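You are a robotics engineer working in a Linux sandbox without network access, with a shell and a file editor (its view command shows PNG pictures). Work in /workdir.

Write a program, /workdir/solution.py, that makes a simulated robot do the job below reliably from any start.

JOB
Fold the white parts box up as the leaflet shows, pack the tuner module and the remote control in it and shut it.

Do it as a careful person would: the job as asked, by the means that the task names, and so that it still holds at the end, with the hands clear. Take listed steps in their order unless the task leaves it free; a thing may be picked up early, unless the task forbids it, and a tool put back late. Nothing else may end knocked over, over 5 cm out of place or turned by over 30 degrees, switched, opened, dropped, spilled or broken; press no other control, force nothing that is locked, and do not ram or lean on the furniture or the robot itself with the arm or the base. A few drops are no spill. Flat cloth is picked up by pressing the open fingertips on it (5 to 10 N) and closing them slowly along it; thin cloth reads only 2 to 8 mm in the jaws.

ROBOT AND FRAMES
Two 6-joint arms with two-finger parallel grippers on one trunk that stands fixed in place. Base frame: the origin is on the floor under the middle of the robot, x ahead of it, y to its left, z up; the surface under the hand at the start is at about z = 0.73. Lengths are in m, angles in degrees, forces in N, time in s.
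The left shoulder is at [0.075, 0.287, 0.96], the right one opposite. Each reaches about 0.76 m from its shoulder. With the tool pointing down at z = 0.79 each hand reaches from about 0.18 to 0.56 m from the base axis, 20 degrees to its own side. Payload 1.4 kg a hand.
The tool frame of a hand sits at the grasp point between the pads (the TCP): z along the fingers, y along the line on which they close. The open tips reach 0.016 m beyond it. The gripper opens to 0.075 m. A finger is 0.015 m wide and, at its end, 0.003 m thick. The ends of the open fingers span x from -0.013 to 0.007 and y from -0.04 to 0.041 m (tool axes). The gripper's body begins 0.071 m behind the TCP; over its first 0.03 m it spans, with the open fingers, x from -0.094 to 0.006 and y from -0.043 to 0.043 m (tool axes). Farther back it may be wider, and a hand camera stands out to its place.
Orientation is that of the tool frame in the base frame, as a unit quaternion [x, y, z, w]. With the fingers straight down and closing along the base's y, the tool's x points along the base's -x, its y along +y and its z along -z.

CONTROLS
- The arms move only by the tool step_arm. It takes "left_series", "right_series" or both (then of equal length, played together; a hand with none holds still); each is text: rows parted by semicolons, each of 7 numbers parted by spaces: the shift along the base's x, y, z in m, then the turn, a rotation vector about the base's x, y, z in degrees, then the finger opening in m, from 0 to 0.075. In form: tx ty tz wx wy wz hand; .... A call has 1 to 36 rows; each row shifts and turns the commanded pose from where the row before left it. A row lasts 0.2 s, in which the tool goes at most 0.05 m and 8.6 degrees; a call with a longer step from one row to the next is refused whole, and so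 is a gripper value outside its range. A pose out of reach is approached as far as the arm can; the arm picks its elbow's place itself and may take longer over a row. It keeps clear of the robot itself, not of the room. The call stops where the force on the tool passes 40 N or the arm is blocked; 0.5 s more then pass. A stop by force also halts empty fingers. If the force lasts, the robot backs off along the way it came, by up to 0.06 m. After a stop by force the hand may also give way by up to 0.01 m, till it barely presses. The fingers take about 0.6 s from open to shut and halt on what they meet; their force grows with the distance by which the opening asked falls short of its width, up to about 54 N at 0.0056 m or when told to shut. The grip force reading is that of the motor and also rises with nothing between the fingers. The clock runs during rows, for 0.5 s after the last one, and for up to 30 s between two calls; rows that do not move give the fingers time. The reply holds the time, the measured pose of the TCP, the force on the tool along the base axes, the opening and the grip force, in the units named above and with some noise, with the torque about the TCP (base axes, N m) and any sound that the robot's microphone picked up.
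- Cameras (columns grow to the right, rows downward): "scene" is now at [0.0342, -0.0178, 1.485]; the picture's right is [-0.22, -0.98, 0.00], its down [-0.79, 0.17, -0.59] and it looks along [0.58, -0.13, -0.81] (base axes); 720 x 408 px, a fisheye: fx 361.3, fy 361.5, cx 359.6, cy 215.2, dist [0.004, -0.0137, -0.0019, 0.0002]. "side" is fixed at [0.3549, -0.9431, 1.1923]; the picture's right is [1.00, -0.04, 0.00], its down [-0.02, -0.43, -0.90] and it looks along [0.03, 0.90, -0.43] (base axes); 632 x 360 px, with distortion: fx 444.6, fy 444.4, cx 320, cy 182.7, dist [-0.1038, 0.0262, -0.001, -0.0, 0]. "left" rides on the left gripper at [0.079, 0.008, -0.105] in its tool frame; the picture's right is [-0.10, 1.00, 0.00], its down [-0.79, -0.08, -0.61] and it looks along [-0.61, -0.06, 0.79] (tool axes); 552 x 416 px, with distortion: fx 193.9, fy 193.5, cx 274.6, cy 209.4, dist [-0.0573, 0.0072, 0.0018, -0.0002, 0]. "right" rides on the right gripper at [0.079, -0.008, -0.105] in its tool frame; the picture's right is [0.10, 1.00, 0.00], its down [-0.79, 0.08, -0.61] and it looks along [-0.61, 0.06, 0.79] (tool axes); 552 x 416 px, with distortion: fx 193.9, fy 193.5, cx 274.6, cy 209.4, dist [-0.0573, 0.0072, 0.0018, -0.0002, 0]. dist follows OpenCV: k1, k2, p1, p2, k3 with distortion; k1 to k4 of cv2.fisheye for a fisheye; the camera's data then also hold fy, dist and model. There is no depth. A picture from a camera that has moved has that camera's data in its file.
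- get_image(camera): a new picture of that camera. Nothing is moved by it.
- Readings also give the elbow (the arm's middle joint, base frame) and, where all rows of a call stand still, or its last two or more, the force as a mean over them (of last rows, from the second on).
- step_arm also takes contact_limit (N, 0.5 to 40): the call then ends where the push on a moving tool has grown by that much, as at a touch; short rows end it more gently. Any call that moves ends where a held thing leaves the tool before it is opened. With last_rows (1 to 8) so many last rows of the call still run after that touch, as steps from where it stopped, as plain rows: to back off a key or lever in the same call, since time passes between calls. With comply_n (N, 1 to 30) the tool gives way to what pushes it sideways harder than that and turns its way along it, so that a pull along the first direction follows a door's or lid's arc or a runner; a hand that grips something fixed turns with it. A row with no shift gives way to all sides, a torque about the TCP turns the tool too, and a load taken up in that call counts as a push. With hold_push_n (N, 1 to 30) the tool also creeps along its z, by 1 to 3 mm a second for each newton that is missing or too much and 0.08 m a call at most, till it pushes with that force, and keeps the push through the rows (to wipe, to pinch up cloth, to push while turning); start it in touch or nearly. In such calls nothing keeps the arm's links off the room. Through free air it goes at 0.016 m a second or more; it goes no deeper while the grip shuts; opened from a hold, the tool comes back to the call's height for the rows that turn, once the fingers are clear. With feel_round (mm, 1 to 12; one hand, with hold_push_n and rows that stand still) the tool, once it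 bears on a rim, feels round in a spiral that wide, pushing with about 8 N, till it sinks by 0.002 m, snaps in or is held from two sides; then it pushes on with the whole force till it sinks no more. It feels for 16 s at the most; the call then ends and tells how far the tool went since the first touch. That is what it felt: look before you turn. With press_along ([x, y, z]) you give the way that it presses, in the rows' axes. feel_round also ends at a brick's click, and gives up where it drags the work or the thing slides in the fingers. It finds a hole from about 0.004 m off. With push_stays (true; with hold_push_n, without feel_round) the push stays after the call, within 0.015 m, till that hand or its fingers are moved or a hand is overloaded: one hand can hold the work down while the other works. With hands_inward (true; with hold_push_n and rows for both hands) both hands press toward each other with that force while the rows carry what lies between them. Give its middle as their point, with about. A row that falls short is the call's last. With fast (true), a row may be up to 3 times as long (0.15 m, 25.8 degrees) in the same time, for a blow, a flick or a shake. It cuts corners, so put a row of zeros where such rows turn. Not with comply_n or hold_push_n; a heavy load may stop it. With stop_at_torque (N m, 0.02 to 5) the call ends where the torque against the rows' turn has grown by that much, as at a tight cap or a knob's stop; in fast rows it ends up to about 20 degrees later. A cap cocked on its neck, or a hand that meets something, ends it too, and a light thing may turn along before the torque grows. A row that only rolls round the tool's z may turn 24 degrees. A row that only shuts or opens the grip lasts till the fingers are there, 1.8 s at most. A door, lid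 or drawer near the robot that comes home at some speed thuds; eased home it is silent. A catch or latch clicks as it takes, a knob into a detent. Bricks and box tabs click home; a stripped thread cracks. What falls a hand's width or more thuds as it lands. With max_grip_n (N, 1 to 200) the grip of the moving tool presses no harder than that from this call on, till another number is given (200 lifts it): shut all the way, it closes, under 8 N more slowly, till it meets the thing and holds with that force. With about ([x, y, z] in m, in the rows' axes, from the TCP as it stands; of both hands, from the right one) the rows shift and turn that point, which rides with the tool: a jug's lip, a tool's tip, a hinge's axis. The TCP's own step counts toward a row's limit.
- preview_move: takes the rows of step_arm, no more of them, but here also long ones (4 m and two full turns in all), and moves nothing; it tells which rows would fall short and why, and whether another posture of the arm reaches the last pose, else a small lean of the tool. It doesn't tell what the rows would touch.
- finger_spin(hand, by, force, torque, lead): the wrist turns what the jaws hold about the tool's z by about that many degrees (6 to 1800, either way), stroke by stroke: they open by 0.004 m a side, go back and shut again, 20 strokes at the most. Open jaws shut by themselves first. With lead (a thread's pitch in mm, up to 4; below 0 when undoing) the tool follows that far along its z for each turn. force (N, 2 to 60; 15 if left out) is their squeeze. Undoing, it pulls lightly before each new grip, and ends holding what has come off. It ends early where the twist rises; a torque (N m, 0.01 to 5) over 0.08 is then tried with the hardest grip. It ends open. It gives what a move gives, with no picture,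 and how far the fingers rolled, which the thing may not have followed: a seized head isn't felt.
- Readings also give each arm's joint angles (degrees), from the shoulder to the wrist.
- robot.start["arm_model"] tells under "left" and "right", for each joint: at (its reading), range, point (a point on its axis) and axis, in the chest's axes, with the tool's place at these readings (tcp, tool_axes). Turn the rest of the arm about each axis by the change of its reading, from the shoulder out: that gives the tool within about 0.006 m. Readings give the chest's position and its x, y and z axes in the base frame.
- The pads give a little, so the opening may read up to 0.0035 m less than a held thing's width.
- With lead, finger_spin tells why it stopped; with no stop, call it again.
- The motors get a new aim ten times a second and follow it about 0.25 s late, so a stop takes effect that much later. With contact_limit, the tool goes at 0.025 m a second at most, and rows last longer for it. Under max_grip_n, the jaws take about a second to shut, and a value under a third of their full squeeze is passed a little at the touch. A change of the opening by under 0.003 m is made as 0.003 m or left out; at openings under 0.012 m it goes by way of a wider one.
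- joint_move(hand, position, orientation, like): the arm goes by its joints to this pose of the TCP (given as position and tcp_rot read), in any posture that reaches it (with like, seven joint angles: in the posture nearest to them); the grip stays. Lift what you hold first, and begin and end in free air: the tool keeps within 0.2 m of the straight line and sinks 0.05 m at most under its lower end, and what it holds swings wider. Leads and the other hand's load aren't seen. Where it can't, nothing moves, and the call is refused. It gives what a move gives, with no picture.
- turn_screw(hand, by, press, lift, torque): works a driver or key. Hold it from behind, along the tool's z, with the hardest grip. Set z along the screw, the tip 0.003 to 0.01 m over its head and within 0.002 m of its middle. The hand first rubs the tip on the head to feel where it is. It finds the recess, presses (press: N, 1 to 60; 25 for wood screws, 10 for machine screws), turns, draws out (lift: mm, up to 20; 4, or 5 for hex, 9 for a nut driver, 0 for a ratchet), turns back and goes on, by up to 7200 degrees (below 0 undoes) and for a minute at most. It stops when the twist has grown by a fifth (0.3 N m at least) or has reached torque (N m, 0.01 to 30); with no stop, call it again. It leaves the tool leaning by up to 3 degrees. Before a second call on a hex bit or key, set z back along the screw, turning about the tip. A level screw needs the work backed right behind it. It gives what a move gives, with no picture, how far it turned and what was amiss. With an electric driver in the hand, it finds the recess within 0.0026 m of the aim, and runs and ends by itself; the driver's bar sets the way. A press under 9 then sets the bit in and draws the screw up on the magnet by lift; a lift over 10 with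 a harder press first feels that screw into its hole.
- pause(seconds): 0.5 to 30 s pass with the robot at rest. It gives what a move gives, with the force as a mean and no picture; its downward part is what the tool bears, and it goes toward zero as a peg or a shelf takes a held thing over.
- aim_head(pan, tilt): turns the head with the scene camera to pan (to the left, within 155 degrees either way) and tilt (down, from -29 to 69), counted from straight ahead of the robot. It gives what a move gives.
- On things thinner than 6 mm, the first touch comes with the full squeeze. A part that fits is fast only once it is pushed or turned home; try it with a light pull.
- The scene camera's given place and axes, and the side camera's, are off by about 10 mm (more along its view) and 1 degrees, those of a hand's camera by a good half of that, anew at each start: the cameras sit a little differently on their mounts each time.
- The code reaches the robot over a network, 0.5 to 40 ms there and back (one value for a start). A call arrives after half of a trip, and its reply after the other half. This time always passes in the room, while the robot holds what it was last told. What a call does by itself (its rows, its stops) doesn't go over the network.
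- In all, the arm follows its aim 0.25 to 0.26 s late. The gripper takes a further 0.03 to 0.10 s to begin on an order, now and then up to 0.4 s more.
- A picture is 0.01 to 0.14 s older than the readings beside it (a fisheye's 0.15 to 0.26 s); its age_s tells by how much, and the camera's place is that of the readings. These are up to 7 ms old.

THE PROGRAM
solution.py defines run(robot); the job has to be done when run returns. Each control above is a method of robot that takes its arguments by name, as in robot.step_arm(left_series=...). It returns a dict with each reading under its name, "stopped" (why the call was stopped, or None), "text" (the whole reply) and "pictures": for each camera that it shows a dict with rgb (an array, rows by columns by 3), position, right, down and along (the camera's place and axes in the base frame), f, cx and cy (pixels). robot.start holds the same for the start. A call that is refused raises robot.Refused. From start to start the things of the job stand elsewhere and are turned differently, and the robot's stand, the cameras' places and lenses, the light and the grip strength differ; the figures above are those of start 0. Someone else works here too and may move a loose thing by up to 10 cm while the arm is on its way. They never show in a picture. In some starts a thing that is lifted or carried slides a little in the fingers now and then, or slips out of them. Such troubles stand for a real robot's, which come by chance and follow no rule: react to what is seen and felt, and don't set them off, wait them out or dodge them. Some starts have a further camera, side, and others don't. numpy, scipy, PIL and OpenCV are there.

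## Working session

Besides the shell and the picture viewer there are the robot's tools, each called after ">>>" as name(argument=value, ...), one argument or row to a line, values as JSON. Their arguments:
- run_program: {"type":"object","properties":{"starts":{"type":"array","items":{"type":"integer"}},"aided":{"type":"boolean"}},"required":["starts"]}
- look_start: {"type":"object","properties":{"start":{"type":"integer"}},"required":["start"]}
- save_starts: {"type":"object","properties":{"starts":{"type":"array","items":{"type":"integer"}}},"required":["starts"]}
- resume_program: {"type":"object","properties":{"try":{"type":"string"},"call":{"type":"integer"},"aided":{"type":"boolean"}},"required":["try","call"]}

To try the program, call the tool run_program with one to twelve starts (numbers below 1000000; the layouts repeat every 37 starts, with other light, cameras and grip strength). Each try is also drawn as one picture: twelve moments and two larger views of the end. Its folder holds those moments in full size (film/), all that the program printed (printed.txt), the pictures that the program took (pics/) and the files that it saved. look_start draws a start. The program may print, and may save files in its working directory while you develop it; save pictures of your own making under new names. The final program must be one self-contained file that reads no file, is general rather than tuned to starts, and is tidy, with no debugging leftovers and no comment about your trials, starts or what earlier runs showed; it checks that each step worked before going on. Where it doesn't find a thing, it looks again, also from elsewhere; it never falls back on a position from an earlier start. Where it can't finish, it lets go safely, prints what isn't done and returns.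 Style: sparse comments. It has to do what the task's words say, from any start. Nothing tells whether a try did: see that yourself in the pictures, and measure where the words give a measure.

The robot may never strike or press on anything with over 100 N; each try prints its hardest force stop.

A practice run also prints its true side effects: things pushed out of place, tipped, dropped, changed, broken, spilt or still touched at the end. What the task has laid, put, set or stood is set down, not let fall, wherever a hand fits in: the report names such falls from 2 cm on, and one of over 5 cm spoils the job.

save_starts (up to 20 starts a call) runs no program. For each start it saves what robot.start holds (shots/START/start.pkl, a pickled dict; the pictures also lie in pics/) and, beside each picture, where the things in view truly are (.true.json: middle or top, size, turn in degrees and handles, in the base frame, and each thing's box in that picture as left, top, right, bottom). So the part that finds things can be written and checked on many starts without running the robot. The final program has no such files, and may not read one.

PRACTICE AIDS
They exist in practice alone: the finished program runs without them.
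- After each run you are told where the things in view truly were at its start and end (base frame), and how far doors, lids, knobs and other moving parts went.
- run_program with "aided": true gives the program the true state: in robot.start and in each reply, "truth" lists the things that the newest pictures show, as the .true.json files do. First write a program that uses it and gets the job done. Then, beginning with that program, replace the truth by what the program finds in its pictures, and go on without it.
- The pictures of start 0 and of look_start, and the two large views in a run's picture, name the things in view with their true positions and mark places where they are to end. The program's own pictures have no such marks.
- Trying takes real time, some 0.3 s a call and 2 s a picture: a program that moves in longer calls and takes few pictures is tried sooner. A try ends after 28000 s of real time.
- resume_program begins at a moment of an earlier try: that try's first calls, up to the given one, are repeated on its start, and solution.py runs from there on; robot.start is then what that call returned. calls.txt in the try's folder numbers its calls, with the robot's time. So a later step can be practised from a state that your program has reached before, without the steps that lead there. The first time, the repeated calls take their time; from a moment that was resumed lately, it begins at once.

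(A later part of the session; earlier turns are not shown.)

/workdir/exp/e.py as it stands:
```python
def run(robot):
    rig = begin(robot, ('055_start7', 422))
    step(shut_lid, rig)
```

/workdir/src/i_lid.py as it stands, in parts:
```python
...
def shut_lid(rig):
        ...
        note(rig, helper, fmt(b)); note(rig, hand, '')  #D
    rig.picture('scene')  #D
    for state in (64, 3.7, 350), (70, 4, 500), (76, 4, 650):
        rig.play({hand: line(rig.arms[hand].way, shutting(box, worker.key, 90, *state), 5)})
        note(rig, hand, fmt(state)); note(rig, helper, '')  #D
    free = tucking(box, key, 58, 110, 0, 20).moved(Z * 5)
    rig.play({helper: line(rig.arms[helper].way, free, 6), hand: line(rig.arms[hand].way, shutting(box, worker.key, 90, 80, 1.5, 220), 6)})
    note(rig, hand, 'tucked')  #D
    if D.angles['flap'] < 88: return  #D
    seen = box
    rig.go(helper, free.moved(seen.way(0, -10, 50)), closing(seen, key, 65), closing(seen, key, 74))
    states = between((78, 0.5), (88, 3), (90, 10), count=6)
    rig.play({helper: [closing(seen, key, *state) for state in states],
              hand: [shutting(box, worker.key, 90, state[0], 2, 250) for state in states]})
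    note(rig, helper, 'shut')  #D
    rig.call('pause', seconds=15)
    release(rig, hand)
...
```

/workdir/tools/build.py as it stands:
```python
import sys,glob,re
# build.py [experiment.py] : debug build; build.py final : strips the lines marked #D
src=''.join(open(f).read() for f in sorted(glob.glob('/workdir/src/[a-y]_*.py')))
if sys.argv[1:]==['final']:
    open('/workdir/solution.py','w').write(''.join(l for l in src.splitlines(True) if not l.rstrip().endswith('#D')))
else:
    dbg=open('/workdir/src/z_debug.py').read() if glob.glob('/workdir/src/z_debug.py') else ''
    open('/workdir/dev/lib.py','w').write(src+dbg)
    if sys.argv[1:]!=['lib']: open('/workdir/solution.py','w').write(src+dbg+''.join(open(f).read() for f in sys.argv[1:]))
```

```bash
cd /workdir; cat src/a_arm.py src/b_box.py
```

```text
"""Folds the parts box, packs the tuner module and the remote control in it and shuts it.

Lengths are in mm, angles in degrees, forces in N. The box frame has its origin under the middle
of the base, X toward the right side, Y toward the lid and Z up.
"""
import copy
import itertools
import re

import cv2
import numpy as np
from numpy.linalg import norm
from scipy.ndimage import map_coordinates
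from scipy.optimize import least_squares
from scipy.spatial.distance import cdist
from scipy.spatial.transform import Rotation

HANDS = ('left', 'right')
TABLE = 730.0
X, Y, Z = np.eye(3)
ZERO = np.zeros(3)


class Trouble(Exception):
    pass


def vec(*v):
    return np.array(v, float)


def sin(a):
    return np.sin(np.radians(a))


def cos(a):
    return np.cos(np.radians(a))


def rot(v):
    return cv2.Rodrigues(np.radians(v))[0]


def rotvec(R):
    return Rotation.from_matrix(R).as_rotvec(degrees=True)


def azimuth(v):
    return np.degrees(np.arctan2(v[1], v[0]))


def wrap(a):
    return (a + 180) % 360 - 180


def dot(a, b):
    return (a * b).sum(-1)


def other(hand):
    return HANDS[hand == 'left']


# ---------------------------------------------------------------- arms

LOW = vec(-148, -88, 2, -88, 2, -118)
HIGH = vec(173, 118, 175, 88, 178, 118)
STIFFNESS = np.radians(vec(80, 80, 80, 10, 10, 10)) * 1000
FRICTION = vec(0.27, 0.78, 0.5, 0.33, 0.43, 0.42)
DOWN = np.diag([-1.0, 1, -1])
OPEN = 75.0
TIP = vec(0, 0, 15)


def chain(hand, q):
    """Points on the six joint axes, the axes, and the pose of the tool."""
    s = 1 if hand == 'right' else -1
    root = vec(60, -s * 300, 960)
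    R = rot(Z * s * q[0])
    pitch = R[:, 1]
    points = [root, root + R @ (20, 0, 0)]
    for turn, link in zip(q[1:4], ((0, 0, 264), (-60, 0, 245), (0, 0, 74))):
        R = R @ rot(Y * turn)
        points.append(points[-1] + R @ link)
    sway = R[:, 0] * s
    R = R @ rot(X * s * (q[4] - 90)) @ rot(Z * s * q[5])
    axes = [Z * s, pitch, pitch, pitch, sway, R[:, 2] * s]
    return np.array(points + points[-1:]), np.array(axes), points[-1] + R @ (44, 0, 166), R


def forward(hand, q):
    return chain(hand, q)[2:]


def inverse(hand, p, R):
    s = 1 if hand == 'right' else -1
    cross = p - R @ (44, 0, 166) - (60, -s * 300, 960)
    yaw = azimuth(cross)
    L = rot(-Z * yaw) @ R
    pitch = azimuth((L[2, 2], L[0, 2])) % 360
    out, up = np.hypot(*cross[:2]) - 20 - 74 * sin(pitch), cross[2] - 74 * cos(pitch)
    fore = np.hypot(245, 60)
    c = (out ** 2 + up ** 2 - 264 ** 2 - fore ** 2) / (2 * 264 * fore)
    if abs(c) > 1:
        return None
    bend = np.degrees(np.arccos(c))
    shoulder = azimuth((up, out)) - azimuth((264 + fore * c, fore * sin(bend)))
    elbow = bend + azimuth((245, 60))
    sway = np.degrees(np.arcsin(np.clip(-L[1, 2], -1, 1)))
    return vec(s * yaw, shoulder, elbow, pitch - shoulder - elbow, 90 + s * sway, s * azimuth((L[1, 1], L[1, 0])))


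def jacobian(hand, q, tip=ZERO):
    points, axes, p, R = chain(hand, q)
    return np.c_[np.cross(axes, p + R @ tip - points), axes].T


def hand_shape():
    """Balls that cover a gripper: place, radius, and which finger they ride on. The camera comes last."""
    balls = []
    for z, r, xs in ((11, 4, (2, -2)), (3, 5, (1, -7)), (-8, 7, (0, -10, -17)), (-22, 9, (-2, -16, -29)),
                     (-40, 11, (-4, -24, -44)), (-58, 13, (-7, -30, -55, -78))):
        balls += [(x, s * r * 0.8, z, r, s) for x in xs for s in (1, -1)]
    balls += [(x, y, -76, 14, 0) for x in (-8, -44, -80) for y in (-32, 0, 32)]
    balls += [(-44, 0, z, 35, 0) for z in (-105, -135, -165)] + [(-86, 0, -98, 17, 0)]
    balls += [(x, 0, -122, 10, 0) for x in (5, 25, 45, 65)] + [(88, 0, -119, 24, 0)]
    return np.array(balls, float)


HAND = hand_shape()
BARE = len(HAND) - 5


def hand_balls(p, R, opening):
    return np.c_[p + (HAND[:, :3] + np.outer(HAND[:, 4], Y * opening / 2)) @ R.T, HAND[:, 3]]


def arm_balls(hand, q, opening):
    """The hand, then five balls on the upper arm, then the forearm and the wrist."""
    (_, shoulder, elbow, wrist, cross, _), axes, p, R = chain(hand, q)
    u = np.linspace(0, 1, 7)[:, None]
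    root = elbow + rot(axes[1] * (q[1] + q[2])) @ (np.cross(axes[1], Z) * -60 + Z * 30)
    motor = cross - np.outer((40, 68), axes[4] * axes[0][2])
    links = np.r_[shoulder + (elbow - shoulder) * u[2:], root + (wrist - root) * u, motor]
    return np.r_[hand_balls(p, R, opening), np.c_[links, [42] * 5 + [52, 54, 54, 48, 40, 38, 48, 35, 40]]]


def gap(a, b):
    return (cdist(a[:, :3], b[:, :3]) - a[:, 3:] - b[:, 3]).min()


def chest_gap(balls):
    ahead, off = balls[:, 0] - 180, np.maximum(820 - balls[:, 2], balls[:, 2] - 890)
    return (np.hypot(np.maximum(ahead, 0), np.maximum(off, 0)) - balls[:, 3]).min()


def attitude(camera, toward=0, tilt=0):
    """Fingers down, the camera's side toward one azimuth and the hand's top tilted toward another."""
    return rot(rot(Z * toward) @ Y * tilt) @ rot(Z * (camera + 180)) @ DOWN


# ---------------------------------------------------------------- the box

CARD = 3.0


def cut_blank():
    """For each panel: its parent, a point on its crease, the crease's axis and its outline when flat."""
    panels = {}

    def add(name, parent, pivot, axis, corners):
        c = np.array(corners, float)
        if np.sum(c[:, 0] * np.roll(c[:, 1], -1) - c[:, 1] * np.roll(c[:, 0], -1)) < 0:
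            c = c[::-1]
        panels[name] = (parent, vec(*pivot, CARD / 2), axis, c)

    def both(half):
        return half + [(-x, y) for x, y in half[::-1]]

    add('base', None, (0, 0), X, both([(96.5, -71.5), (96.5, 71.5)]))
    add('front', 'base', (0, -71.5), -X, both([(96.5, -129.6), (96.5, -71.5)]))
    add('top', 'front', (0, -129.6), -X, both([(94, -136.4), (94, -129.6)]))
    add('inner', 'top', (0, -136.4), -X,
        both([(37, -193), (37, -195.7), (68, -195.7), (68, -193), (91.1, -193), (94, -136.4)]))
    add('back', 'base', (0, 71.5), X, both([(96.5, 71.5), (96.5, 129.7)]))
    add('lid', 'back', (0, 129.7), X, both([(92, 129.7), (92, 262.6)]))
    add('flap', 'lid', (0, 262.6), X, both([(87.6, 262.6), (75.6, 312.2)]))
    ear = np.array([(99.2, 68.3), (152.8, 68.3), (152.8, 108), (142.6, 128.4), (99.2, 128.4)])
    wing = np.array([(92, 134.3), (106, 140.1), (116.4, 148.8), (130, 167.2), (142.1, 190.9), (142.1, 236.4),
                     (92, 256.4)])
    side = np.array([(96.5, -68.3), (154.7, -68.3), (154.7, 68.3), (96.5, 68.3)])
    for s, tag in ((1, 'right '), (-1, 'left ')):
        add(tag + 'side', 'base', (s * 96.5, 0), -Y * s, side * (s, 1))
        add(tag + 'front ear', tag + 'side', (s * 126, -68.3), -X, ear * (s, -1))
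        add(tag + 'back ear', tag + 'side', (s * 126, 68.3), X, ear * (s, 1))
        add(tag + 'wing', 'lid', (s * 92, 213), -Y * s, wing * (s, 1))
    return panels


PANELS = cut_blank()
NAMES = list(PANELS)


def family(name):
    """A panel and all that hang on it."""
    found = [name]
    for child, (parent, *_) in PANELS.items():
        if parent in found:
            found.append(child)
    return found


def within(corners, points):
    (x0, y0), (x1, y1) = corners.T[:, :, None], np.roll(corners, -1, 0).T[:, :, None]
    x, y = points[:, 0], points[:, 1]
    return (((y0 > y) != (y1 > y)) & (x < x0 + (x1 - x0) * (y - y0) / (y1 - y0 + 1e-9))).sum(0) % 2 == 1


def sample_blank():
    rim, fill = [], []
    grid = np.array(list(itertools.product(range(-160, 161, 10), range(-200, 320, 10))), float)
    for k, (*_, corners) in enumerate(PANELS.values()):
        fill += [(*p, CARD / 2, k) for p in grid[within(corners, grid)]]
        for a, b in zip(corners, np.roll(corners, -1, 0)):
            count = round(norm(b - a) / 6)
            out = np.cross((*(b - a), 0), Z) / norm(b - a)
            rim += [(*(a + (b - a) * (i + 0.5) / count), CARD / 2, *out, k) for i in range(count)]
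    rim = np.array(rim)
    cut = ~np.any([within(panel[3], rim[:, :3] + rim[:, 3:6]) for panel in PANELS.values()], 0)
    fill = np.r_[fill, rim[:, [0, 1, 2, 6]]]
    return rim[:, :3], rim[:, 3:6], rim[:, 6].astype(int), cut, fill[:, :3], fill[:, 3].astype(int)


RIM, RIM_OUT, RIM_PANEL, RIM_CUT, FILL, FILL_PANEL = sample_blank()
HANGS = np.array([[child in family(name) for name in NAMES[1:]] for child in NAMES])


class Shape:
    """The box at some place in the base frame, with its creases at some angles."""

    def __init__(self, x, y, yaw, angles):
        self.origin, self.yaw, self.axes, self.angles = vec(x, y, TABLE), yaw, rot(Z * yaw), dict(angles)
        R, t = [self.axes], [self.origin]
        for name in NAMES[1:]:
            parent, pivot, axis, _ = PANELS[name]
            k, turn = NAMES.index(parent), rot(axis * angles.get(name, 0.0))
            R.append(R[k] @ turn)
            t.append(R[k] @ (pivot - turn @ pivot) + t[k])
        self.R, self.t = np.array(R), np.array(t)

    def folded(self, angles):
        return Shape(*self.origin[:2], self.yaw, {**self.angles, **angles})

    def point(self, x, y, z=0.0):
        return self.origin + self.axes @ (x, y, z)

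    def way(self, x, y, z=0.0):
        return self.axes @ (x, y, z)

    def on(self, panel, points):
        return np.einsum('...ij,...j->...i', self.R[panel], points) + self.t[panel]

    def cloud(self, without=()):
        keep = ~np.isin(FILL_PANEL, [NAMES.index(name) for name in without])
        return self.on(FILL_PANEL[keep], FILL[keep])

    def standing(self, without=()):
        points = self.cloud(without)
        return points[points[:, 2] > TABLE + 6]

    def hits(self, eye, rays):
        """For each panel and ray, how far the ray goes to meet it."""
        far = np.full((len(NAMES), len(rays)), np.inf)
        for k, name in enumerate(NAMES):
            e, d = (eye - self.t[k]) @ self.R[k], rays @ self.R[k]
            t = (CARD / 2 - e[2]) / (d[:, 2] + 1e-12)
            hit = (t > 0) & within(PANELS[name][3], e + d * t[:, None])
            far[k, hit] = t[hit]
        return far
```

```bash
cd /workdir; sed -i "s/    if D.angles\['flap'\] < 88: return  #D/    if D.angles['flap'] < 80: return  #D/" src/i_lid.py; python tools/build.py exp/e.py; cat src/c_see.py src/d_rig.py
```

```text
# ---------------------------------------------------------------- seeing

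class Camera:
    def __init__(self, picture):
        self.rgb = np.asarray(picture['rgb'])
        self.develop()
        self.p = vec(*picture['position']) * 1000
        self.R = self.square([picture[k] for k in ('right', 'down', 'along')])
        self.f, self.centre = vec(picture['f'], picture.get('fy', picture['f'])), vec(picture['cx'], picture['cy'])
        self.k = vec(*picture.get('dist', [0] * 5))
        self.fisheye = picture.get('model') == 'fisheye'

    def develop(self):
        self.red, green, self.blue = cv2.split(cv2.GaussianBlur(self.rgb.astype(np.float32), (0, 0), 0.7))
        self.grey = (self.red + green + self.blue) / 3
        self.light = np.log(self.grey + 8)
        self.warmth = (self.red - self.blue) / (self.red + self.blue + 10)

    @staticmethod
    def square(axes):
        u, _, v = np.linalg.svd(np.array(axes, float).T)
        return u @ v

    def placed(self, p, R):
        cam = copy.copy(self)
        cam.p, cam.R = p, R
        return cam

    def shifted(self, x):
        return self.placed(self.p + self.R @ x[:3], self.R @ rot(x[3:]))

    def project(self, points):
        x, y, z = np.moveaxis((points - self.p) @ self.R, -1, 0)
        k = self.k
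        if self.fisheye:
            r = np.hypot(x, y) + 1e-9
            t = np.arctan2(r, z)
            scale = t * np.polyval([*k[3::-1], 1], t * t) / r
            u, v = x * scale, y * scale
        else:
            z = np.maximum(z, 0.1)
            x, y = x / z, y / z
            r = np.minimum(x * x + y * y, 5.0)
            scale = 1 + r * (k[0] + r * (k[1] + r * k[4]))
            u = x * scale + 2 * k[2] * x * y + k[3] * (r + 2 * x * x)
            v = y * scale + k[2] * (r + 2 * y * y) + 2 * k[3] * x * y
        return np.stack([u, v], -1) * self.f + self.centre

    def sees(self, points, border=4):
        size = np.array(self.rgb.shape[1::-1])
        view, at = points - self.p, self.project(points)
        ahead = view @ self.R[:, 2] > 0.35 * norm(view, axis=-1)
        return ahead & (at > border).all(-1) & (at < size - 1 - border).all(-1)

    def across(self, points, along):
        """Where edges lie in the picture, the normals there, and their pixels per mm."""
        at = self.project(points)
        t = self.project(points + along) - at
        size = norm(t, axis=-1) + 1e-9
        return at, t[:, ::-1] * (-1, 1) / size[:, None], size


def sample(image, at):
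    return map_coordinates(image, [at[..., 1], at[..., 0]], order=1, mode='nearest')


def peak(slopes, scores, steps):
    i = np.clip(scores.argmax(1), 1, slopes.shape[1] - 2)
    rows = np.arange(len(i))
    a, b, c = slopes[rows, i - 1], slopes[rows, i], slopes[rows, i + 1]
    return scores[rows, i], steps[i] + 0.5 * np.clip(0.5 * (a - c) / np.minimum(a - 2 * b + c, -1e-6), -1, 1)


def hidden(eye, rays, far, balls):
    centres = balls[:, :3] - eye
    along = rays @ centres.T
    return ((dot(centres, centres) - along ** 2 < balls[:, 3] ** 2) & (along > 0) & (along < far[:, None])).any(1)


def fit_mount(picture, hand):
    """The pose of a hand's camera in its tool frame, from the edges of the open fingers."""
    s = 1 if hand == 'left' else -1
    axes = [(-0.0975 * s, 0.9952, 0), (-0.787, -0.077 * s, -0.6121), (-0.6092, -0.0598 * s, 0.7908)]
    first = Camera(picture).placed(vec(79.4, s * 7.8, -104.9), Camera.square(axes))
    corners = np.array([(7.14, 18.78, -42), (6.15, 7.48, -12.32), (6.15, 2.74, 14.46), (6.15, 0, 14.46),
                        (-6.12, 0, 14.46), (-34.49, 0.78, -20)]) + Y * OPEN / 2
    spread = (np.linspace(0.1, 0.9, 12), np.linspace(0.15, 0.85, 10), [0.5] * 3, (0.35, 0.5, 0.65),
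              np.linspace(0.1, 0.9, 12))
    edges = [((a + (b - a) * t) * (1, side, 1), side * (b - a) * (1, side, 1) / 100)
             for side in (1, -1) for a, b, ts in zip(corners, corners[1:], spread) for t in ts]
    points, along = map(np.array, zip(*edges))
    grey = first.grey
    soft = np.log(cv2.GaussianBlur(grey, (0, 0), 1.2) + 5)
    normals = first.across(points, along)[1]
    lateral = np.arange(-18, 18.1, 1.5)
    shifts = np.array(list(itertools.product(lateral, lateral, np.arange(-27, 27.1, 3))))
    at = first.project(points - (shifts @ first.R.T)[:, None])
    scores = np.clip(sample(soft, at + 2.5 * normals) - sample(soft, at - 2.5 * normals), -0.3, 0.6).mean(1)
    x, sigma = np.r_[shifts[scores.argmax()], ZERO], np.repeat((6, 0.55), 3)
    for reach in (3, 2, 2):
        at, normals, _ = first.shifted(x).across(points, along)
        steps = np.arange(-reach - 1, reach + 1.01, 0.5)
        profile = sample(grey, at[:, None] + normals[:, None] * steps[:, None])
        slopes = profile[:, 2:] - profile[:, :-2]
        strength, offset = peak(slopes, slopes, steps[1:-1])
        seen, ok = at + normals * offset[:, None], strength > 6

        def misfit(x):
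            return np.r_[dot(first.shifted(x).project(points) - seen, normals)[ok], x / sigma * 0.5]
        x = least_squares(misfit, x, loss='cauchy', f_scale=0.5, x_scale=sigma).x
    cam = first.shifted(x)
    return cam.p, cam.R


class Outline:
    """The edges of the white faces that a camera should see: against brown, or faintly against other faces."""

    def __init__(self, cam, shape, balls, table, skip=()):
        points, face = shape.on(RIM_PANEL, RIM), shape.R[RIM_PANEL, :, 2]
        out = np.einsum('nij,nj->ni', shape.R[RIM_PANEL], RIM_OUT)
        face = face * np.sign(dot(cam.p - points, face))[:, None]
        points = points + face * CARD / 2
        far = norm(points - cam.p, axis=1)
        rays = (points - cam.p) / far[:, None]
        along = np.cross(face, out)
        beside = np.cross(rays, along)
        beside *= (np.sign(dot(beside, out)) / (norm(beside, axis=1) + 1e-9))[:, None]
        pixel = far / cam.f[0]
        i = np.flatnonzero(cam.sees(points) & (-dot(rays, face) * 40 > 4 * pixel) & (abs(dot(rays, along)) < 0.95))
        i = i[~hidden(cam.p, rays[i], far[i], balls) & ~np.isin(RIM_PANEL[i], [NAMES.index(name) for name in skip])]
        probes = rays[i] + beside[i] * vec(-2.5, 1, 4)[:, None, None] / cam.f[0]
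        hits = shape.hits(cam.p, probes.reshape(-1, 3)).reshape(len(NAMES), 3, -1)
        hits[RIM_PANEL[i], :, np.arange(len(i))] = np.inf
        inside, close, outside = hits.min(0)
        ground = points[i, 0] + rays[i, 0] * (points[i, 2] - TABLE) / np.maximum(-rays[i, 2], 1e-6)
        brown = np.isinf(close) & np.isinf(outside) & (rays[i, 2] < -0.15) & (ground > table[0]) & (ground < table[1])
        brown |= RIM_CUT[i] & (-dot(rays[i], out[i]) * CARD > 2.2 * pixel[i])
        faint = RIM_CUT[i] & np.isfinite(outside) & (abs(dot(shape.R[hits[:, 2].argmin(0), :, 2], face[i])) < 0.8)
        keep = (np.minimum(inside, close) > far[i] - 3) & (brown | faint)
        i, self.brown = i[keep], brown[keep]
        self.points, self.panel, self.pixel = points[i], RIM_PANEL[i], pixel[i]
        self.at, normals, size = cam.across(self.points, along[i])
        self.normals = normals * np.sign(dot(normals, cam.project(self.points + beside[i]) - self.at))[:, None]
        self.weight = np.minimum(size * 6 / 5, 1) * np.where(self.brown, 1, 0.6)

    def contrast(self, cam, at, reach):
        """From -0.5 to 1, how much the picture looks like these edges at these places."""
        step = self.normals * np.reshape(reach, (-1, 1))
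        warmer = (sample(cam.warmth, at + step) - sample(cam.warmth, at - step)) / 0.15
        inner, middle, outer = (sample(cam.light, at + step * t) for t in (-1, 0.3, 1))
        change = np.maximum(abs(outer - inner), np.minimum(inner, outer) - middle) / 0.15
        return np.clip(np.where(self.brown, warmer, change), -0.5, 1)

    def measure(self, cam, reach):
        """How far out from each place the edge lies in the picture, and whether it was found."""
        steps = np.arange(-reach - 3, reach + 3.01, 0.5)
        at = self.at[:, None] + self.normals[:, None] * steps[:, None]
        red, blue, warmth, light = (sample(image, at) for image in (cam.red, cam.blue, cam.warmth, cam.light))
        browner = np.maximum(blue[:, :-2] - blue[:, 2:], 0.8 * (red[:, 2:] - red[:, :-2]))[:, 5:-5]
        slopes = np.where(self.brown[:, None], browner, 120 * abs(light[:, :-2] - light[:, 2:])[:, 5:-5])
        fits = np.where(self.brown[:, None], warmth[:, 9:-3] - warmth[:, 1:-11] > 0.05, reach <= 5)
        strength, offset = peak(slopes, slopes * fits, steps[6:-6])
        return offset + 0.28 * self.brown, (strength > 4) & (abs(offset) < reach)


SLOTS = {'left': slice(0, 6), 'right': slice(6, 12), 'scene': slice(12, 18), 'box': slice(18, 21)}
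CREASES = slice(21, None)
DRIFT = vec(0.2, 0.2, 0.25, 0.45, 0.35, 0.35)
EFFORTS = (((), (8, 5, 3, 2)), (((15, 4, 3),), (5, 3, 2)), ((), (30, 20, 12, 6, 3, 2)),
           (((40, 8, 6), (8, 3, 2)), (14, 8, 5, 3, 2)))


class Belief:
    """A Kalman filter over the errors of the joint readings and of the scene camera, the box's place
    and the angles of its creases."""

    def __init__(self, mounts):
        self.mounts, self.table = mounts, (180.0, 570.0)
        sigma = np.r_[[1, 1.5, 2, 2.5, 2, 2] * 2, 8, 8, 15, 1, 1, 1, 100, 100, 90, [0.3] * (len(NAMES) - 1)]
        self.x, self.P = np.zeros(len(sigma)), np.diag(sigma ** 2)
        self.x[SLOTS['box']] = 420, 60, 180

    def shape(self, x=None):
        x = self.x if x is None else x
        return Shape(*x[SLOTS['box']], dict(zip(NAMES[1:], x[CREASES])))

    def doubt(self, slot, sigma):
        i = np.arange(len(self.x))[slot]
        self.P[i, i] += np.square(sigma)

    def expect(self, name, angle, sigma):
        i = CREASES.start + NAMES.index(name) - 1
        self.P[i], self.P[:, i] = 0, 0
        self.x[i], self.P[i, i] = angle, sigma ** 2

    def camera(self, name, cam, q, x=None):
        error = (self.x if x is None else x)[SLOTS[name]]
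        if name == 'scene':
            return cam.shifted(error)
        (p, R), (place, turn) = forward(name, q + error), self.mounts[name]
        return cam.placed(p + R @ place, R @ turn)

    def search(self, cam, balls, skip, x, span, turn, step):
        """The best place of the box on a grid about its supposed one."""
        shape = self.shape(x)
        edge = Outline(cam, shape, balls, self.table, skip)
        line = np.arange(-(span // step), span // step + 1) * step
        shifts = np.array(list(itertools.product(line, line, [0])))
        normals, best = edge.normals, (-np.inf, None)
        for yaw in np.arange(-(turn // (step * 0.4)), turn // (step * 0.4) + 1) * step * 0.4:
            points = (edge.points - shape.origin) @ rot(Z * yaw).T + shape.origin
            if turn > 20:
                edge.normals = normals @ rot(Z * yaw)[:2, :2]
            reach = np.clip(0.9 * step / edge.pixel, 2, 12)
            scores = edge.contrast(cam, cam.project(points + shifts[:, None]), reach) @ edge.weight
            scores = scores / (edge.weight.sum() + 1) - 0.03 * (norm(shifts, axis=1) / span) ** 2
            if scores.max() > best[0]:
                best = scores.max(), (*shifts[scores.argmax(), :2], yaw)
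        x[SLOTS['box']] += best[1]

    def scan(self, cam, balls, x, i):
        """The best angle of one crease, which may be far from the expected one."""
        mean, sigma = self.x[i], self.P[i, i] ** 0.5
        angles, scores = np.arange(0, min(mean + 3 * sigma, 130), 2.5), []
        for x[i] in angles:
            edge = Outline(cam, self.shape(x), balls, self.table)
            reach = np.clip(1.6 / edge.pixel, 1.5, 3)
            scores.append((edge.contrast(cam, edge.at, reach) - 0.4) @ edge.weight)
        x[i] = angles[np.argmax(scores - np.minimum(0.5 * ((angles - mean) / sigma) ** 2, 4))]

    def slopes(self, name, cam, q, x, edge):
        shape = self.shape(x)
        pull = np.stack([dot(cam.project(edge.points + d * 0.1) - edge.at, edge.normals) for d in (X, Y, Z)], 1) * 10

        def turning(centres, axes):
            return np.radians(dot(np.cross(axes, edge.points[:, None] - centres), pull[:, None]))
        J = np.zeros((len(pull), len(x)))
        J[:, SLOTS['box']] = np.c_[pull[:, :2], turning(shape.origin[None], Z[None])]
        pivots, axes = (np.array([PANELS[n][k] for n in NAMES[1:]]) for k in (1, 2))
        panels = np.arange(1, len(NAMES))
        J[:, CREASES] = turning(shape.on(panels, pivots), np.einsum('nij,nj->ni', shape.R[1:], axes)) * HANGS[edge.panel]
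        if name == 'scene':
            J[:, SLOTS[name]] = -np.c_[pull @ cam.R, turning(cam.p[None], cam.R.T)]
        else:
            J[:, SLOTS[name]] = -turning(*chain(name, q + x[SLOTS[name]])[:2])
        return J

    def refine(self, name, raw, q, balls, skip, x, reaches):
        prior = np.linalg.inv(self.P)
        for reach in reaches:
            cam = self.camera(name, raw, q, x)
            edge = Outline(cam, self.shape(x), balls, self.table, skip)
            offset, found = edge.measure(cam, reach)
            J, dx = self.slopes(name, cam, q, x, edge), np.zeros(len(x))
            for _ in range(5):
                misfit = offset - J @ dx
                w = found * edge.weight / (1 + (misfit / max(0.6, reach / 4)) ** 2) / 1.5 ** 2
                information = prior + J.T * w @ J
                dx = np.linalg.solve(information, J.T @ (w * offset) + prior @ (self.x - x))
            x = x + dx
        good = edge.weight[found & (abs(misfit) < 1.2)].sum()
        return good / (edge.weight.sum() + 15), x, np.linalg.inv(information)

    def update(self, name, raw, q, balls, efforts=EFFORTS):
        """Takes in a picture, unless too few of the box's edges are found in it."""
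        if name in HANDS:
            self.doubt(SLOTS[name], DRIFT)
        self.doubt(CREASES, np.where(self.x[CREASES] > 5, 0.7, 0.05))
        loose = {i: panel for i, panel in enumerate(NAMES[1:], CREASES.start) if self.P[i, i] > 6 ** 2}
        skip, tries = [child for panel in loose.values() for child in family(panel)], []
        for grids, reaches in efforts:
            x = self.x.copy()
            for grid in grids:
                self.search(self.camera(name, raw, q), balls, skip, x, *grid)
            tries.append(self.refine(name, raw, q, balls, skip, x, reaches))
            if tries[-1][0] > 0.7:
                break
        self.share, x, P = max(tries, key=lambda t: t[0])
        if loose:
            for i in loose:
                self.scan(self.camera(name, raw, q, x), balls, x, i)
                self.x[i] = x[i]
            self.share, x, P = self.refine(name, raw, q, balls, (), x, (4, 3, 2))
        if self.share > 0.45:
            self.x, self.P = x, P
        return self.share > 0.45


# ---------------------------------------------------------------- moving

class Way:
    """The pose of a point that rides on the tool, the opening, and the force and torque to exert there."""

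    def __init__(self, p, R, tip=ZERO, opening=OPEN, force=ZERO, torque=ZERO):
        self.p, self.R, self.tip, self.opening, self.force, self.torque = p, R, tip, opening, force, torque

    def but(self, **changes):
        return Way(**{**vars(self), **changes})

    def moved(self, shift):
        return self.but(p=self.p + shift)

    def at(self, tip):
        shift = self.R @ (tip - self.tip)
        return self.but(p=self.p + shift, tip=tip, torque=self.torque - np.cross(shift, self.force))


def line(a, b, count=None):
    a = a.at(b.tip)
    turn = rotvec(b.R @ a.R.T)
    count = count or int(max(norm(b.p - a.p) / 30, norm(turn) / 7, norm(b.force - a.force) / 4)) + 1
    return [b.but(p=a.p + (b.p - a.p) * t, R=rot(turn * t) @ a.R, force=a.force + (b.force - a.force) * t,
                  torque=a.torque + (b.torque - a.torque) * t) for t in np.arange(1, count + 1) / count]


def through(*ways):
    return [way for a, b in zip(ways, ways[1:]) for way in line(a, b)]


def raised(hand, q, height):
    """The posture with the wrist lifted till the hand is above this height."""
    q, pitch = q.copy(), q[1:4].sum()
    for _ in range(8):
        points, axes, p, R = chain(hand, q)
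        balls = hand_balls(p, R, OPEN)
        short = np.clip(height - (balls[:, 2] - balls[:, 3]).min(), 0, 40)
        if short < 1:
            break
        moves = np.radians(np.cross(axes[1], points[3] - points[1:3]))
        q[1:3] += np.linalg.solve([moves @ np.cross(axes[1], Z), moves[:, 2]], [0, short])
        q[2] = max(q[2], 25)
        q[3] = np.clip(pitch - q[1] - q[2], LOW[3] + 4, HIGH[3] - 4)
    return q


class Arm:
    """The joints are springs with friction, so each command lies beyond its aim by the load and the friction."""

    def __init__(self, hand, belief, reply):
        self.hand, self.belief = hand, belief
        self.read(reply)
        self.command, self.way = self.pose, Way(*self.pose)
        self.park = inverse(hand, vec(300, 340 if hand == 'left' else -340, 940), DOWN)

    def read(self, reply):
        self.pose = (vec(*reply[self.hand + '_position']) * 1000,
                     Rotation.from_quat(reply[self.hand + '_tcp_rot']).as_matrix())
        self.q, self.width = inverse(self.hand, *self.pose), reply[self.hand + '_grip_width'] * 1000

    @property
    def error(self):
        return self.belief.x[SLOTS[self.hand]]

    def here(self):
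        return Way(*forward(self.hand, self.q + self.error), opening=self.way.opening).at(self.way.tip)

    def balls(self):
        return arm_balls(self.hand, self.q + self.error, self.width)

    def joints(self, way):
        q = inverse(self.hand, way.p - way.R @ way.tip, way.R)
        return None if q is None else q - self.error

    def strain(self, q, way):
        if not (way.force.any() or way.torque.any()):
            return 0
        return jacobian(self.hand, q, way.tip).T @ np.r_[way.force, way.torque] / STIFFNESS

    def commands(self, ways):
        last, drag = self.q, np.clip((inverse(self.hand, *self.command) - self.q) / FRICTION, -1, 1)
        for way in ways:
            q = self.joints(way)
            if q is None or (q < LOW).any() or (q > HIGH).any():
                raise Trouble(f'the {self.hand} hand does not reach its aim')
            last, drag = q, np.clip(drag + (q - last) / 0.1, -1, 1)
            yield forward(self.hand, np.clip(q + FRICTION * drag + self.strain(q, way), LOW + 0.5, HIGH - 0.5))

    def route(self, goal, height):
        """Up, across by the joints, and down."""
        first, last = self.q + self.error, self.joints(goal) + self.error
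        a, b = raised(self.hand, first, height), raised(self.hand, last, height)
        across = [raised(self.hand, q, height) for q in np.linspace(a, b, int(abs(b - a).max() / 3) + 2)[1:]]
        ways = [self.here().at(ZERO)]
        for k, q in enumerate([*np.linspace(first, a, 8), *across, *np.linspace(b, last, 8)]):
            way = Way(*forward(self.hand, q), opening=self.way.opening if k < 8 else goal.opening)
            if norm(way.p - ways[-1].p) > 24 or norm(rotvec(way.R @ ways[-1].R.T)) > 4.5:
                ways.append(way)
        return ways[1:] + [goal]


class Rig:
    def __init__(self, robot):
        self.robot, self.reply, self.carrying, self.heard = robot, robot.start, None, ''
        self.belief = Belief({hand: fit_mount(robot.start['pictures'][hand], hand) for hand in HANDS})
        self.arms = {hand: Arm(hand, self.belief, robot.start) for hand in HANDS}

    @property
    def box(self):
        return self.belief.shape()

    def call(self, control, **arguments):
        try:
            reply = getattr(self.robot, control)(**arguments)
        except self.robot.Refused as refusal:
            raise Trouble(f'{control} was refused: {refusal}') from None
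        if 'left_position' in reply:
            self.reply = reply
            self.heard += ''.join(re.findall('heard:.*', reply['text']))
            for arm in self.arms.values():
                arm.read(reply)
        return reply

    def attempt(self, paths, **options):
        """Plays the ways of one or both hands. Returns why they were cut short, if they were, and what is left."""
        count = max(map(len, paths.values()))
        paths = {hand: list(ways) + [ways[-1]] * (count - len(ways)) for hand, ways in paths.items()}
        poses = {hand: [self.arms[hand].command, *self.arms[hand].commands(ways)] for hand, ways in paths.items()}
        rows, aims, stop, reached = {hand: [] for hand in paths}, [], None, count - 1
        for k in range(count):
            steps = {hand: (p[k + 1][0] - p[k][0], rotvec(p[k + 1][1] @ p[k][1].T)) for hand, p in poses.items()}
            parts = int(max(max(norm(shift) / 48, norm(turn) / 8.4) for shift, turn in steps.values())) + 1
            aims += [k] * parts
            for hand, (shift, turn) in steps.items():
                row = *shift / parts / 1000, *turn / parts, np.clip(paths[hand][k].opening, 0, OPEN) / 1000
                rows[hand] += [' '.join(f'{v:.6f}' for v in row)] * parts
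        for i in range(0, len(aims), 36):
            reply = self.call('step_arm', **{hand + '_series': ';'.join(rows[hand][i:i + 36]) for hand in rows}, **options)
            stop = reply['stopped'] or 'out of reach' in reply['text'] and 'out of reach'
            if stop:
                row = re.search(r'row (\d+)', stop)
                reached = aims[min(i + (int(row[1]) - 1 if row else 0), len(aims) - 1)]
                break
        for hand in paths:
            arm = self.arms[hand]
            arm.command, arm.way = poses[hand][-1], paths[hand][-1]
            if stop:
                arm.way = arm.here().but(opening=arm.width)
        if stop == 'out of reach':
            for hand in paths:
                self.rest(hand)
        elif stop:
            for arm in self.arms.values():
                arm.command = arm.pose
        return stop, {hand: ways[reached:] for hand, ways in paths.items()}

    def play(self, paths, **options):
        """Card that springs off the pads is reported as a lost load. With nothing carried, the move goes on."""
        for _ in range(5):
            stop, paths = self.attempt(paths, **options)
            if not stop:
                return
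            if 'left the tool' not in stop or self.carrying:
                break
            for hand, arm in self.arms.items():
                if arm.way.force.any():
                    self.attempt({hand: line(arm.way.but(force=ZERO), arm.way)})
        raise Trouble(f'a move was cut short: {stop}')

    def go(self, hand, *ways, **options):
        self.play({hand: through(self.arms[hand].way, *ways)}, **options)

    def rest(self, hand):
        """Ties the command to the pose that the arm has, as rows only ever add to it."""
        arm = self.arms[hand]
        p, R = arm.pose
        self.call('joint_move', hand=hand, position=list(p / 1000), orientation=list(Rotation.from_matrix(R).as_quat()),
                  like=list(self.reply[hand + '_joint angles']))
        arm.command, arm.way = (p, R), arm.here()

    def travel(self, goals):
        """Takes hands over the box to these ways, or to their parking places where there is none."""
        height, paths = max(self.box.cloud()[:, 2].max(), TABLE + 55) + 30, {}
        for hand, goal in goals.items():
            arm = self.arms[hand]
            goal = goal or Way(*forward(hand, arm.park + arm.error))
            if abs(arm.joints(goal) - arm.q).max() > 2 or abs(goal.opening - arm.way.opening) > 1:
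                paths[hand] = arm.route(goal, height)
        if paths:
            self.play(paths)

    def park(self, *hands):
        self.travel(dict.fromkeys(hands or HANDS))

    def picture(self, name):
        return Camera(self.call('get_image', camera=name)['pictures'][name])

    def blockers(self, name):
        return np.concatenate([np.delete(arm.balls(), np.s_[BARE:len(HAND)], 0) if hand == name
                               else arm.balls() * (1, 1, 1, 1.2) for hand, arm in self.arms.items()])

    def glance(self, name, **options):
        q = self.arms[name].q if name in HANDS else None
        found = self.belief.update(name, self.picture(name), q, self.blockers(name), **options)
        for arm in self.arms.values():
            if not arm.way.force.any():
                arm.way = arm.here()
        return found

    def look(self, hand):
        """Brings the belief up to date by the camera of a hand that is in free air."""
        self.rest(hand)
        if not self.glance(hand):
            raise Trouble('the box is not where it was')

    def approach(self, hand, way):
        self.travel({hand: way})
        self.look(hand)
```

>>> resume_program(
  try="055_start7",
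  call=422,
  aided=true,
)

```text
start 7: the program ran to its end; ended at 994 s after 28 calls; force stops 0; side effects: none; picture: runs/059_start7/film.png
truly, at the start (base frame, m): white parts box middle [0.389, 0.016, 0.731], turned 176.0 degrees; tuner module middle [0.52, 0.301, 0.738], turned 4.0 degrees; white parts box inside top [0.389, 0.014, 0.733], turned 176.0 degrees; remote control middle [0.381, -0.438, 0.738], turned 114.0 degrees; white parts box right front ear middle [0.271, 0.122, 0.731], turned to -0.0 degrees (shut 90.0, open 0.0); white parts box front wall middle [0.396, 0.116, 0.731], turned to -0.0 degrees (shut 90.0, open 0.0); white parts box right side middle [0.263, 0.025, 0.731], turned to -0.0 degrees (shut 90.0, open 0.0); white parts box wall top middle [0.398, 0.149, 0.731], turned to -0.0 degrees (shut 90.0, open 0.0); white parts box inner wall middle [0.401, 0.181, 0.731], turned to -0.0 degrees (shut 90.0, open 0.0); white parts box right lid wing middle [0.261, -0.175, 0.731], turned to 0.0 degrees (shut 90.0, open 0.0); white parts box right back ear middle [0.257, -0.072, 0.731], turned to 0.0 degrees (shut 90.0, open 0.0); white parts box lid middle [0.375, -0.18, 0.731], turned to -0.0 degrees (shut 90.0, open 0.0); white parts box back wall middle [0.381, -0.085, 0.731], turned to -0.0 degrees (shut 90.0, open 0.0); white parts box lid flap middle [0.368, -0.27, 0.731], turned to -0.0 degrees (shut 90.0, open 0.0); white parts box left front ear middle [0.521, 0.104, 0.731], turned to -0.0 degrees (shut 90.0, open 0.0); white parts box left side middle [0.514, 0.007, 0.731], turned to 0.0 degrees (shut 90.0, open 0.0)
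truly, at the end (base frame, m): white parts box middle [0.389, 0.011, 0.731], turned 177.0 degrees; tuner module middle [0.387, 0.03, 0.741], turned 87.0 degrees; white parts box inside top [0.389, 0.01, 0.733], turned 177.0 degrees; remote control middle [0.388, -0.023, 0.741], turned 87.0 degrees; green magnet ring middle [0.288, -0.586, 0.745], turned -78.0 degrees; white parts box wall top middle [0.392, 0.08, 0.79], turned to 81.2 degrees (shut 90.0, open 0.0); spacer ring middle [0.388, -0.585, 0.745], turned -90.0 degrees; white parts box front wall middle [0.392, 0.083, 0.761], turned to 89.6 degrees (shut 90.0, open 0.0); white parts box inner wall middle [0.392, 0.076, 0.762], turned to 98.9 degrees (shut 90.0, open 0.0); white parts box lid flap middle [0.392, 0.072, 0.758], turned to 84.2 degrees (shut 90.0, open 0.0); white parts box right back ear middle [0.318, -0.052, 0.76], turned to 92.8 degrees (shut 90.0, open 0.0); white parts box back wall middle [0.385, -0.061, 0.761], turned to 88.2 degrees (shut 90.0, open 0.0); blue magnet ring middle [0.288, -0.652, 0.745], turned -78.0 degrees; white parts box left back ear middle [0.452, -0.059, 0.761], turned to 92.5 degrees (shut 90.0, open 0.0); white parts box right side middle [0.293, 0.016, 0.761], turned to 90.5 degrees (shut 90.0, open 0.0); white parts box right lid wing middle [0.3, 0.011, 0.765], turned to 99.3 degrees (shut 90.0, open 0.0)
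truly, parts that move: white parts box right front ear turns from 90 (shut) to 0 (open) degrees: -0 at the start, -0 to -0 on the way, -0 at the end; white parts box front wall turns from 90 (shut) to 0 (open) degrees: -0 at the start, -0 to 89.6 on the way, 89.6 at the end; white parts box right side turns from 90 (shut) to 0 (open) degrees: -0 at the start, -0 to 90.5 on the way, 90.5 at the end; white parts box wall top turns from 90 (shut) to 0 (open) degrees: -0 at the start, -0 to 81.2 on the way, 81.2 at the end; white parts box inner wall turns from 90 (shut) to 0 (open) degrees: -0 at the start, -0 to 99.2 on the way, 98.9 at the end; white parts box right lid wing turns from 90 (shut) to 0 (open) degrees: 0 at the start, 0 to 99.3 on the way, 99.3 at the end; white parts box right back ear turns from 90 (shut) to 0 (open) degrees: 0 at the start, 0 to 99.2 on the way, 92.8 at the end; white parts box lid turns from 90 (shut) to 0 (open) degrees: -0 at the start, -0 to 94.6 on the way, 94.6 at the end
```

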